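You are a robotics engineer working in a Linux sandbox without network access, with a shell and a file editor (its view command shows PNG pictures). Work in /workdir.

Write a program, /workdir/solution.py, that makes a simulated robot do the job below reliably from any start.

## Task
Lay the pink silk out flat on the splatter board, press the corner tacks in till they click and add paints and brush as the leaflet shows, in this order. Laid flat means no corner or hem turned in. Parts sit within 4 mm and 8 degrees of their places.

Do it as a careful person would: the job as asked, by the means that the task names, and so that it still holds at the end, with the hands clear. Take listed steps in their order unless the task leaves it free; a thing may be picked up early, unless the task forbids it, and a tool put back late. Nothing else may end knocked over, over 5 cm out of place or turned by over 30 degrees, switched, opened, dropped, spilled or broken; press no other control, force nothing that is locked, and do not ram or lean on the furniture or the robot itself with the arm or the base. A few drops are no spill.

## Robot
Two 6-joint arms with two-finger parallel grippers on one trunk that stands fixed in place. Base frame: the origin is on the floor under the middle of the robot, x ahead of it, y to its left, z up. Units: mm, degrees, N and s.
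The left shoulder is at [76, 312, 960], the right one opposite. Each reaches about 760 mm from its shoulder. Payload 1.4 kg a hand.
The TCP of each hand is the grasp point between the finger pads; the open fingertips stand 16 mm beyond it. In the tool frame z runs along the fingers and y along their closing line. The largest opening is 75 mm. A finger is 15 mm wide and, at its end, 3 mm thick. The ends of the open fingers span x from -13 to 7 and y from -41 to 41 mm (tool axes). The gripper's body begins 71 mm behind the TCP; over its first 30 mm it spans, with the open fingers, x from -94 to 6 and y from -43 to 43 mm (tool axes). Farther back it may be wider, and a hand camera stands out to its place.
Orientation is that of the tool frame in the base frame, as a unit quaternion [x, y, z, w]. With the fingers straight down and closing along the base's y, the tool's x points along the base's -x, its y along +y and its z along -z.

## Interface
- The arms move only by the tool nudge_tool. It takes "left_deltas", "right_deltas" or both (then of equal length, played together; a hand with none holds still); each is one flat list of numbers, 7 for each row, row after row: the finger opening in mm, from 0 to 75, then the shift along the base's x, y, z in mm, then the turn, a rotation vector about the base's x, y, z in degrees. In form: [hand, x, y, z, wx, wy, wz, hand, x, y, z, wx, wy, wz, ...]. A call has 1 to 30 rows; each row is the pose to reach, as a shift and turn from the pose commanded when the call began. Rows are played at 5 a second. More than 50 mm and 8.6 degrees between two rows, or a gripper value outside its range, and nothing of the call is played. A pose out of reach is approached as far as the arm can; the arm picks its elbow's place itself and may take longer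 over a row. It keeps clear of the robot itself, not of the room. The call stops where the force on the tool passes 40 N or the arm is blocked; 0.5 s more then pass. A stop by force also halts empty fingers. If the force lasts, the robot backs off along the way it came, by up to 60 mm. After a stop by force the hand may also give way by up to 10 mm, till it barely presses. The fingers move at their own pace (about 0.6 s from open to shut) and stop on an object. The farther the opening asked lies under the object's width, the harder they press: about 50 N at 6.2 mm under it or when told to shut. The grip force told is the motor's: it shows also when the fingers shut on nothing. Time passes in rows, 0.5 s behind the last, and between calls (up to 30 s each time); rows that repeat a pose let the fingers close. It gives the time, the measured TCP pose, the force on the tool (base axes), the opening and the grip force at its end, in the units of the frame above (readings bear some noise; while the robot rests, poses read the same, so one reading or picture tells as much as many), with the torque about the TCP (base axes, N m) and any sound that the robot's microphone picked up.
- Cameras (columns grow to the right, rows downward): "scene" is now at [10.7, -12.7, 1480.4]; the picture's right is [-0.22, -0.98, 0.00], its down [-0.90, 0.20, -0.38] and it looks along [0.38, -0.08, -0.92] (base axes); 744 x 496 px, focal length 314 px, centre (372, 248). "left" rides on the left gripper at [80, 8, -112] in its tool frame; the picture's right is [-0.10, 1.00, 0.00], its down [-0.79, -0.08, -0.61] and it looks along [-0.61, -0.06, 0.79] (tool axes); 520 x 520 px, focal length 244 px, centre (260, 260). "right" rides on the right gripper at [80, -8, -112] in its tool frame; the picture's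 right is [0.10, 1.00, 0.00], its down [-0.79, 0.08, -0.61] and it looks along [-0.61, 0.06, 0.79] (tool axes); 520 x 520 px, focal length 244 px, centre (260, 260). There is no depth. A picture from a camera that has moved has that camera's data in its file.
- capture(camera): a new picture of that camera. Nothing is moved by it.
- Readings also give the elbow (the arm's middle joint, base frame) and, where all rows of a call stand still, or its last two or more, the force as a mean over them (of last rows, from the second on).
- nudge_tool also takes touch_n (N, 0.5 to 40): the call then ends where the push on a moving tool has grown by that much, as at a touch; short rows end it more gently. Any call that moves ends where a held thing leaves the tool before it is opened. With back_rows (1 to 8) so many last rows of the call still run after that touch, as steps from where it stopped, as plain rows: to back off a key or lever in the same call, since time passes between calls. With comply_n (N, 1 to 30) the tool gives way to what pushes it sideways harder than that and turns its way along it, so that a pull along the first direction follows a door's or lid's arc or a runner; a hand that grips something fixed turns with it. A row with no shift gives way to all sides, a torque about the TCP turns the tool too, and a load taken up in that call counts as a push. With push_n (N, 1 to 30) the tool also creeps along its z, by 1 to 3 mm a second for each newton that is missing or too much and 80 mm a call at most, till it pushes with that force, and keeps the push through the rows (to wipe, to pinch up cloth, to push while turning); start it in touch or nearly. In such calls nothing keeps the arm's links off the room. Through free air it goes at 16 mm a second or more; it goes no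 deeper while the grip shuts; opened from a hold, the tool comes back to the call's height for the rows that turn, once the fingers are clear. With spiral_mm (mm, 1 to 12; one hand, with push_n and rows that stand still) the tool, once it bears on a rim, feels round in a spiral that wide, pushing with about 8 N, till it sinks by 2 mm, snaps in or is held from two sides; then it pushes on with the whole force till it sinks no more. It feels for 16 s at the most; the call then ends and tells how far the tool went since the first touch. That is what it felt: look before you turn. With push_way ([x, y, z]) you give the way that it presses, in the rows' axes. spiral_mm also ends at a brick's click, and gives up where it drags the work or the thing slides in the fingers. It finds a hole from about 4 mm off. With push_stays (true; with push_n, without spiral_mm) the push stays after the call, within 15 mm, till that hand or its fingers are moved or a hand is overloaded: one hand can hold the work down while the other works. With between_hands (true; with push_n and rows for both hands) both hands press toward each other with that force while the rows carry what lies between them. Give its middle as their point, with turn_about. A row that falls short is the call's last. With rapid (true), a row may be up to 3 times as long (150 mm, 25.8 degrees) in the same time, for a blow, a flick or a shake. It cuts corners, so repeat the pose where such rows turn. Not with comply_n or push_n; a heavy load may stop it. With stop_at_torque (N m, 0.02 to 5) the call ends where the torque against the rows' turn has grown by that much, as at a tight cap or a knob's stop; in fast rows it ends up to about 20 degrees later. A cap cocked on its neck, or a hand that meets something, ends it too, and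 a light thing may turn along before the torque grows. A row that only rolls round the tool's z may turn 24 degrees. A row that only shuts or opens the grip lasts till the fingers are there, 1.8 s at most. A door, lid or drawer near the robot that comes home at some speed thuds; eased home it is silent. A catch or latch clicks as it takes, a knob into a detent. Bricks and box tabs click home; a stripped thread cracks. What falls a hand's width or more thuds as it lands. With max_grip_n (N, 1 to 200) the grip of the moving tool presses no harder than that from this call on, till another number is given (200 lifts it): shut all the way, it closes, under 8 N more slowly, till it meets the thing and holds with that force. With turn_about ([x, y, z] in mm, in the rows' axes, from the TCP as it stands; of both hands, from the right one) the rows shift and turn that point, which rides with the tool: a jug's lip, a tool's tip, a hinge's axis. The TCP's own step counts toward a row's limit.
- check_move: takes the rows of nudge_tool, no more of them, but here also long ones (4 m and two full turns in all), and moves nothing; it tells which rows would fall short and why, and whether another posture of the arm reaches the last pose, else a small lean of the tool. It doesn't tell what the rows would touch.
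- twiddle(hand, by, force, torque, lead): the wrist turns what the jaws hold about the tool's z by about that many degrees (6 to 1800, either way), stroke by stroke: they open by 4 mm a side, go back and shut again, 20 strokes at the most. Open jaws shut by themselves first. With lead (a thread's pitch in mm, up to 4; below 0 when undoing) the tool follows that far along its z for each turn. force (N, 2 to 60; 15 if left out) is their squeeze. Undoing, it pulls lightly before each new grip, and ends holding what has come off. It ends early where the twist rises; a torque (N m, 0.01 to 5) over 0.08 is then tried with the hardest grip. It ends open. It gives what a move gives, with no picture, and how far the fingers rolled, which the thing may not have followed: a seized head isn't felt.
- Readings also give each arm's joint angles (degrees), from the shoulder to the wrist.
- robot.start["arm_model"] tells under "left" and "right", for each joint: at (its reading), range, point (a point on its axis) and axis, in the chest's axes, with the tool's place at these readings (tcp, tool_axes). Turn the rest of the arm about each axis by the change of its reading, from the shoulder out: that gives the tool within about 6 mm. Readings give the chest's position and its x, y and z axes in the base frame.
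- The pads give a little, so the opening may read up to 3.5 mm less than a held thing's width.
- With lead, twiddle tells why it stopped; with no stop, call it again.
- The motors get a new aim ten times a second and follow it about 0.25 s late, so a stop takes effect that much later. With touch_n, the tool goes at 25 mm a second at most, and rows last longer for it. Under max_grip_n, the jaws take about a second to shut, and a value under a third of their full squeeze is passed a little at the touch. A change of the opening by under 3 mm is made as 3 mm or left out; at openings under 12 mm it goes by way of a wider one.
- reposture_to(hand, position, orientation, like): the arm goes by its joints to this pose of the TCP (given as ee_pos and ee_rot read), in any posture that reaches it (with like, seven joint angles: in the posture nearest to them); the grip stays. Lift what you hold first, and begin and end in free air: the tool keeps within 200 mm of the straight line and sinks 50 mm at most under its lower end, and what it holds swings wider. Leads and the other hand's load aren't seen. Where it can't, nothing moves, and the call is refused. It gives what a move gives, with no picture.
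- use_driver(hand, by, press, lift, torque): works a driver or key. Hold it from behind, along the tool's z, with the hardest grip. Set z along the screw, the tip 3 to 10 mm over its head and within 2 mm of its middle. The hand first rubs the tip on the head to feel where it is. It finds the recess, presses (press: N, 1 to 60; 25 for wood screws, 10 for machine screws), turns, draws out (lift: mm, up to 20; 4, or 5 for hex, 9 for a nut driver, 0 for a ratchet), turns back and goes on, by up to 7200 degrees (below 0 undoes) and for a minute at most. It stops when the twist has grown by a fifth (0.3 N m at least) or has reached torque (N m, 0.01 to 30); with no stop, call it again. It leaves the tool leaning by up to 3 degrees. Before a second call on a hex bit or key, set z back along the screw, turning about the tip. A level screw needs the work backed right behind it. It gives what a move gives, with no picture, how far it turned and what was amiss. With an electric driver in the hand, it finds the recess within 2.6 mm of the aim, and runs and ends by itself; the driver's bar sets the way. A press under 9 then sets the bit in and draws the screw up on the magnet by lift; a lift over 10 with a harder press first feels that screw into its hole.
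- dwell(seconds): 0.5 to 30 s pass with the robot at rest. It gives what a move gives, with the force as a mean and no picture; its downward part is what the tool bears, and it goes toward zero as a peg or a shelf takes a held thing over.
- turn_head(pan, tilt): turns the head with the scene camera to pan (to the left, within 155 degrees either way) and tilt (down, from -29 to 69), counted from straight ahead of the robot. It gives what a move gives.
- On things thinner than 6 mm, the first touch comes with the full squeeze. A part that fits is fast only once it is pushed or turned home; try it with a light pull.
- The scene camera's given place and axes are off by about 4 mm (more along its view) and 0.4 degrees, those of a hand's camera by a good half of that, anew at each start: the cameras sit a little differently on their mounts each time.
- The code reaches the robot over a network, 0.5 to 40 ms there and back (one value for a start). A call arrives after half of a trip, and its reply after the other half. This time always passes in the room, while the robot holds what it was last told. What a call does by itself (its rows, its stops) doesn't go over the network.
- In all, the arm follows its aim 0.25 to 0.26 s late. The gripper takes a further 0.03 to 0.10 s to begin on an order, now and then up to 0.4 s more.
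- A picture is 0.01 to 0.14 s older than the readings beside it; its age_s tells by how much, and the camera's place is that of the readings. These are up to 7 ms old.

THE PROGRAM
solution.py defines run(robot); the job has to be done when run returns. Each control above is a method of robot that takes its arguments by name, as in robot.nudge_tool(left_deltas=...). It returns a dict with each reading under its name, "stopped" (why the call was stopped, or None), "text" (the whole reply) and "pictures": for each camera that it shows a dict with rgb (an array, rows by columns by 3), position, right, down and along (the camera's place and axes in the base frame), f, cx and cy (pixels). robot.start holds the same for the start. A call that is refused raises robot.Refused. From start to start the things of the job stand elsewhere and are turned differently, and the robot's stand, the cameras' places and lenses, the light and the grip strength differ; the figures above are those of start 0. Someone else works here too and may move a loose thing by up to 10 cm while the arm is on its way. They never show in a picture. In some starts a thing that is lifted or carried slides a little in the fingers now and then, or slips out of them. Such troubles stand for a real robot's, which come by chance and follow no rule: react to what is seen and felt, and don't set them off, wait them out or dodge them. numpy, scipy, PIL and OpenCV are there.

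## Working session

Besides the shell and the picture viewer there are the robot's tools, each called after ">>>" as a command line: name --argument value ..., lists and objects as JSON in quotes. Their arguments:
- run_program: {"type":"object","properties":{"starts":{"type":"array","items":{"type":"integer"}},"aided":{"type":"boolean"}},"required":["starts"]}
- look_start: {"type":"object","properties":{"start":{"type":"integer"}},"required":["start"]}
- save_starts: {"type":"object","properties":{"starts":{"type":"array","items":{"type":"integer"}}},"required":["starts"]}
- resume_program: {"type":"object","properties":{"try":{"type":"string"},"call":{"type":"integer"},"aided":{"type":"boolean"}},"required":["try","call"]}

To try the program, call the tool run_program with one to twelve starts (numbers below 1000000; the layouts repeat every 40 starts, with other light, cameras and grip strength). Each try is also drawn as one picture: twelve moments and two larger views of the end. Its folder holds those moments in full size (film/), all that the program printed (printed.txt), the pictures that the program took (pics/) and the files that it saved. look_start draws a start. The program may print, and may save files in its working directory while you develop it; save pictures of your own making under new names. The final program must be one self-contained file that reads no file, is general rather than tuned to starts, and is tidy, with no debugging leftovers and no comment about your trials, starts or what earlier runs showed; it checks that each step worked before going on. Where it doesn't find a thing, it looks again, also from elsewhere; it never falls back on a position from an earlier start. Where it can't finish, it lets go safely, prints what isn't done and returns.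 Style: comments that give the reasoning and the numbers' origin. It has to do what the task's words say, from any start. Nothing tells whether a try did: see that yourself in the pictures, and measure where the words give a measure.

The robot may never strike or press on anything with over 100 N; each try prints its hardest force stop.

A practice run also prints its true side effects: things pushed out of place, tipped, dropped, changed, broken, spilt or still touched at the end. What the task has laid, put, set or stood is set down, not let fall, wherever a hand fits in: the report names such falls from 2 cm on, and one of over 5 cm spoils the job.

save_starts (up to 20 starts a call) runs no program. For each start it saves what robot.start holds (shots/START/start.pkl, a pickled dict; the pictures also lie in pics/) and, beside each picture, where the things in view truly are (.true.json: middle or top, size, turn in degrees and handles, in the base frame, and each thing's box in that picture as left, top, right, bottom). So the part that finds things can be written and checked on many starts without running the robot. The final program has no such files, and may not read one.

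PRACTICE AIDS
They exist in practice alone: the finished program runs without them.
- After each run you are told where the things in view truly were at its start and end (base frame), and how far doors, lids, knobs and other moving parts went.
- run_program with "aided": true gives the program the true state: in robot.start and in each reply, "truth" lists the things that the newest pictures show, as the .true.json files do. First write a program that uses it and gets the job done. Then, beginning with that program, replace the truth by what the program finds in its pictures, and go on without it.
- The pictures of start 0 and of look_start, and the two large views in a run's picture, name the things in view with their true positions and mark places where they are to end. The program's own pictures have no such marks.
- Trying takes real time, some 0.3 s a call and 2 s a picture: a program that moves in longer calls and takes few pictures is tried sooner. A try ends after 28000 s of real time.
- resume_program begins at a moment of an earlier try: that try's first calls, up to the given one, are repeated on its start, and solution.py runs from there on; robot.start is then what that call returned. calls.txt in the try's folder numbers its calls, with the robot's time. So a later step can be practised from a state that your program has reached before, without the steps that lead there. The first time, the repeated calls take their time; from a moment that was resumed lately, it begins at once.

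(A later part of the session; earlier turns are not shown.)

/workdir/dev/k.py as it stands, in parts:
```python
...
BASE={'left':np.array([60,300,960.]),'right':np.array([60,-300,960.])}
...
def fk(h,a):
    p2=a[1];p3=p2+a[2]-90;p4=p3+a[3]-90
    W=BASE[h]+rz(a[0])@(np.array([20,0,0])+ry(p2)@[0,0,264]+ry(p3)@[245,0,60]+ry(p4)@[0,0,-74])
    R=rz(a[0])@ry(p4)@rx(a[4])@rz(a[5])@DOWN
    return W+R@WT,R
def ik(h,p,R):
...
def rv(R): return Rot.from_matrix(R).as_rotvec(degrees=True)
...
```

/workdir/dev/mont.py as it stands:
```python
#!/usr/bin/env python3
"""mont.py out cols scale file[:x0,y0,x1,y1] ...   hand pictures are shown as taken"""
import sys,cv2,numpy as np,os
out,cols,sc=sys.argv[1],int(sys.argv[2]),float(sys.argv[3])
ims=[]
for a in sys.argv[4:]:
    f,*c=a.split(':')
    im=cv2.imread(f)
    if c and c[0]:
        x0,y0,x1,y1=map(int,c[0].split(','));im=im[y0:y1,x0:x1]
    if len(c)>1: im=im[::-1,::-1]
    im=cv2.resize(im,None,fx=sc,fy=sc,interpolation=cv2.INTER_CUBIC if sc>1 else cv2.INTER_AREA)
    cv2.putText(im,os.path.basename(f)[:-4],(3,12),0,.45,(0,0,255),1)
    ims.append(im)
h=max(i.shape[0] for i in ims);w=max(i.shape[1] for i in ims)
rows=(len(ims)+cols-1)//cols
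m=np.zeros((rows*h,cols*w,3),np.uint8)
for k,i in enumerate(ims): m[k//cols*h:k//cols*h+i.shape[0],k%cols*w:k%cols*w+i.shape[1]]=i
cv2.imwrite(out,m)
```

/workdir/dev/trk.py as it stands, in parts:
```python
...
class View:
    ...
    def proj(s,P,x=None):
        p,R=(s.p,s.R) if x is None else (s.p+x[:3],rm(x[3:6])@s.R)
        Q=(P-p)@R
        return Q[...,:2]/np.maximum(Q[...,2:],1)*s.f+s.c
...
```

View /workdir/v/a.png

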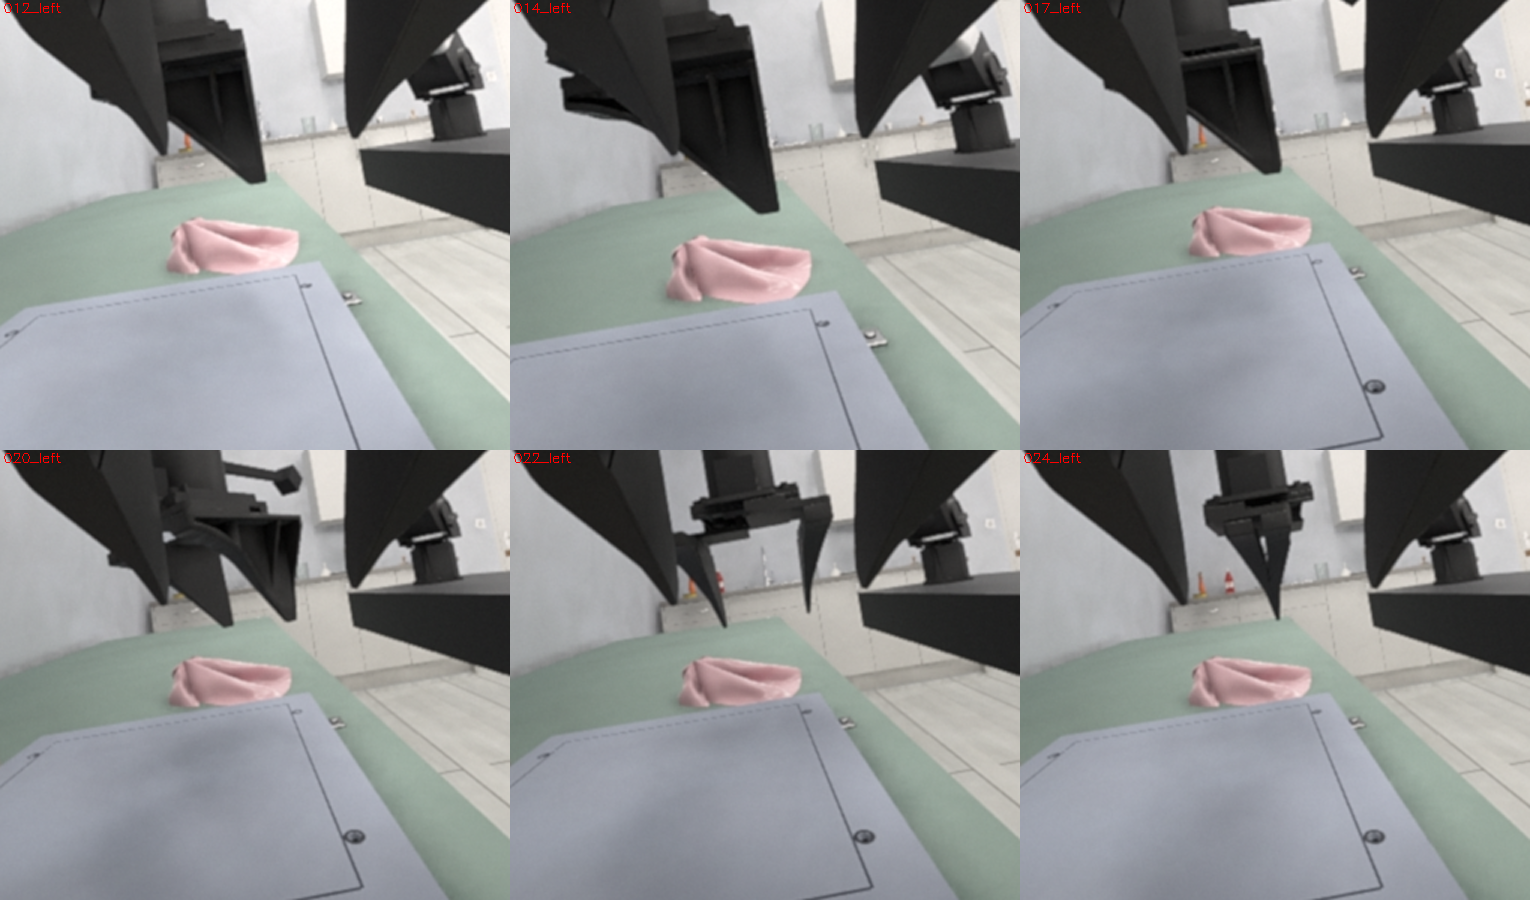

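View /workdir/v/b.png

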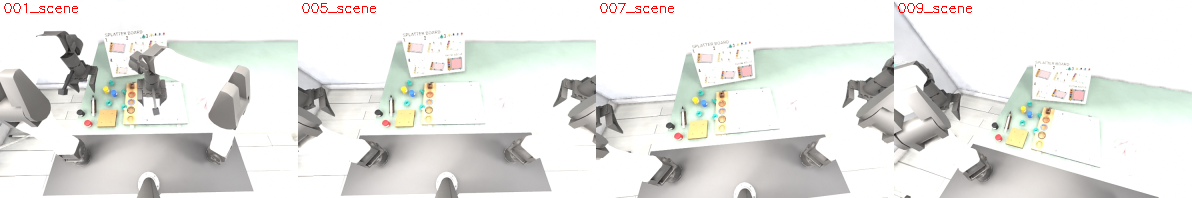

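View /workdir/v/c.png

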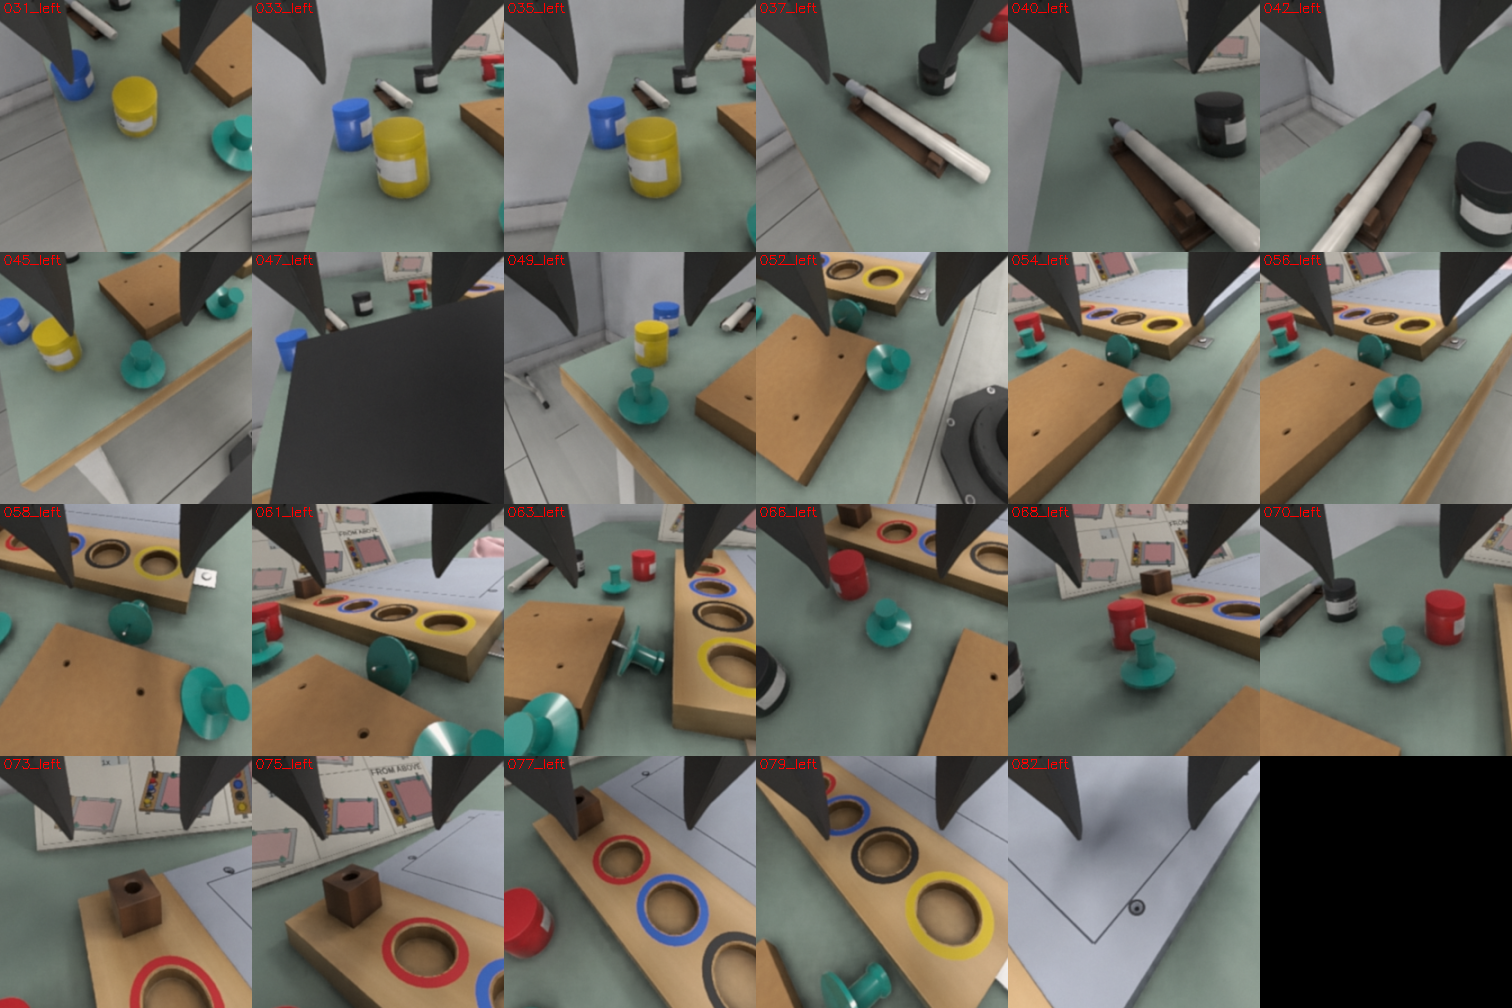

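```bash
cd /workdir; cat > dev/tips.py <<'E'
from trk import *
def tip(rgb,guess):
    u,v=np.round(guess).astype(int);g=rgb[v-16:v+24,u-20:u+20].mean(2).astype('f4')
    g=cv2.resize(g,None,fx=4,fy=4,interpolation=cv2.INTER_LINEAR)
    lo,hi=np.percentile(g,[5,60])
    if hi-lo<50: return None
    n,lab,st,_=cv2.connectedComponentsWithStats((g<(lo+hi)/2).astype('u1'));k=1+st[1:,4].argmax()
    ys,xs=np.nonzero(lab==k);m=ys<ys.min()+20
    if ys.min()==0: return None
    return np.array([u-20+(xs[m].mean()+.5)/4-.5,v-16+(ys.min())/4-.5])
def tl(p,r,h):
    v=View(p);R=Rot.from_quat(r[h+'_ee_rot']).as_matrix();v.p=R.T@(v.p-r[h+'_ee_pos']);v.R=R.T@v.R;return v
def hit(v,uv,z=16):
    d=v.R@np.r_[(uv-v.c)/v.f,1];return v.p+d*(z-v.p[2])/d[2]
for h in BASE:
    o=[];ps=[];Rs=[]
    for s in range(40):
        d=pickle.load(open(f'shots/{s}/start.pkl','rb'));v=tl(d['pictures'][h],d,h);ps.append(v.p);Rs.append(v.R)
        t=[tip(v.rgb,v.proj(np.array([6,k*39,16.]))) for k in(-1,1)]
        if all(x is not None for x in t): o.append(np.r_[hit(v,t[0])[:2],hit(v,t[1])[:2],t[0],t[1]])
    o=np.array(o);print(h,len(o),np.median(o,0),1.48*np.median(abs(o-np.median(o,0)),0));M=Rot.from_matrix(Rs).mean()
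    print(np.mean(ps,0),np.std(ps,0),M.as_rotvec(degrees=True),(Rot.from_matrix(Rs)*M.inv()).as_rotvec(degrees=True).std(0))
for s in(2,13,35):
    L=pickle.load(open(f'runs/005_start{s}/log.pkl','rb'))
    for h in BASE:
        w=[]
        for l in L:
            if l['cam']==h and l['tag'] in('g40','g20','g75'):
                v=tl(l['pic'],l['r'],h);g=l['r'][h+'_gripper_width'];t=[hit(v,tip(v.rgb,v.proj(np.array([6,k*(g/2+1),16.])))) for k in(-1,1)];w.append([g,t[1][1]-t[0][1],t[0][0],t[1][0]])
        w=np.array(w);A=[];T=[]
        for l in L:
            if l['cam']!=h: continue
            r=l['r'];a=ik(h,np.array(r[h+'_ee_pos']),Rot.from_quat(r[h+'_ee_rot']).as_matrix());p,R=fk(h,a)
            J=np.array([np.r_[(fk(h,a+e)[0]-p)/1000,np.radians(rv(fk(h,a+e)[1]@R.T))]/np.radians(.01) for e in np.eye(6)*.01])
            T.append(J@np.r_[r[h+'_ft_force'],r[h+'_wrist_torque']]);A.append(np.radians(a-ik(h,*l['cmd'][h])))
        A=np.array(A);T=np.array(T)
        print(s,h,np.polyfit(w[:,0],w[:,1],1).round(3).tolist(),w[2,2:],'K',np.array([np.polyfit(A[:,j],T[:,j],1)[0] for j in range(6)]))
E
python3 dev/tips.py;  P=runs/006_start22/pics; dev/mont.py v/a.png 4 4.5 $P/063_left.png:205,105,285,185:r $P/068_left.png:205,110,285,190:r $P/082_left.png:215,110,295,190:r $P/073_left.png:210,115,290,195:r $P/079_left.png:140,105,220,185:r $P/082_left.png:160,200,240,280:r $P/014_left.png:220,170,300,250:r $P/037_left.png:230,180,310,260:r
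```

```text
left 30 [  6.86 -39.75   6.11  39.86 192.67 231.12 325.22 220.88] [2.58 1.51 1.77 1.45 4.11 2.77 1.92 2.04]
[  79.7     7.91 -111.98] [0.65 0.71 0.39] [-28.46 -31.36  91.77] [0.07 0.07 0.06]
right 40 [  5.44 -40.29   6.27  40.77 192.96 221.75 325.83 231.75] [2.07 2.77 2.71 3.32 3.22 2.96 3.18 3.88]
[  79.85   -7.63 -112.58] [1.08 1.14 0.19] [-30.58 -27.73  81.12] [0.07 0.06 0.05]
2 left [0.982, 3.359] [6.53 6.4 ] K [ 31.7  -12.13  52.79 -16.6   -1.92   1.33]
2 right [0.963, 4.152] [6.28 8.65] K [-13.83  -4.45  34.06 -21.64   3.3    3.48]
13 left [0.987, 3.472] [8.8  8.93] K [ 16.56  -6.19  41.15 -13.19  -2.26   2.67]Traceback (most recent call last):
  File "/workdir/dev/tips.py", line 29, in <module>
    v=tl(l['pic'],l['r'],h);g=l['r'][h+'_gripper_width'];t=[hit(v,tip(v.rgb,v.proj(np.array([6,k*(g/2+1),16.])))) for k in(-1,1)];w.append([g,t[1][1]-t[0][1],t[0][0],t[1][0]])
                                                            ~~~^^^^^^^^^^^^^^^^^^^^^^^^^^^^^^^^^^^^^^^^^^^^^^^^^^
  File "/workdir/dev/tips.py", line 14, in hit
    d=v.R@np.r_[(uv-v.c)/v.f,1];return v.p+d*(z-v.p[2])/d[2]
                 ~~^~~~
TypeError: unsupported operand type(s) for -: 'NoneType' and 'float'
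```

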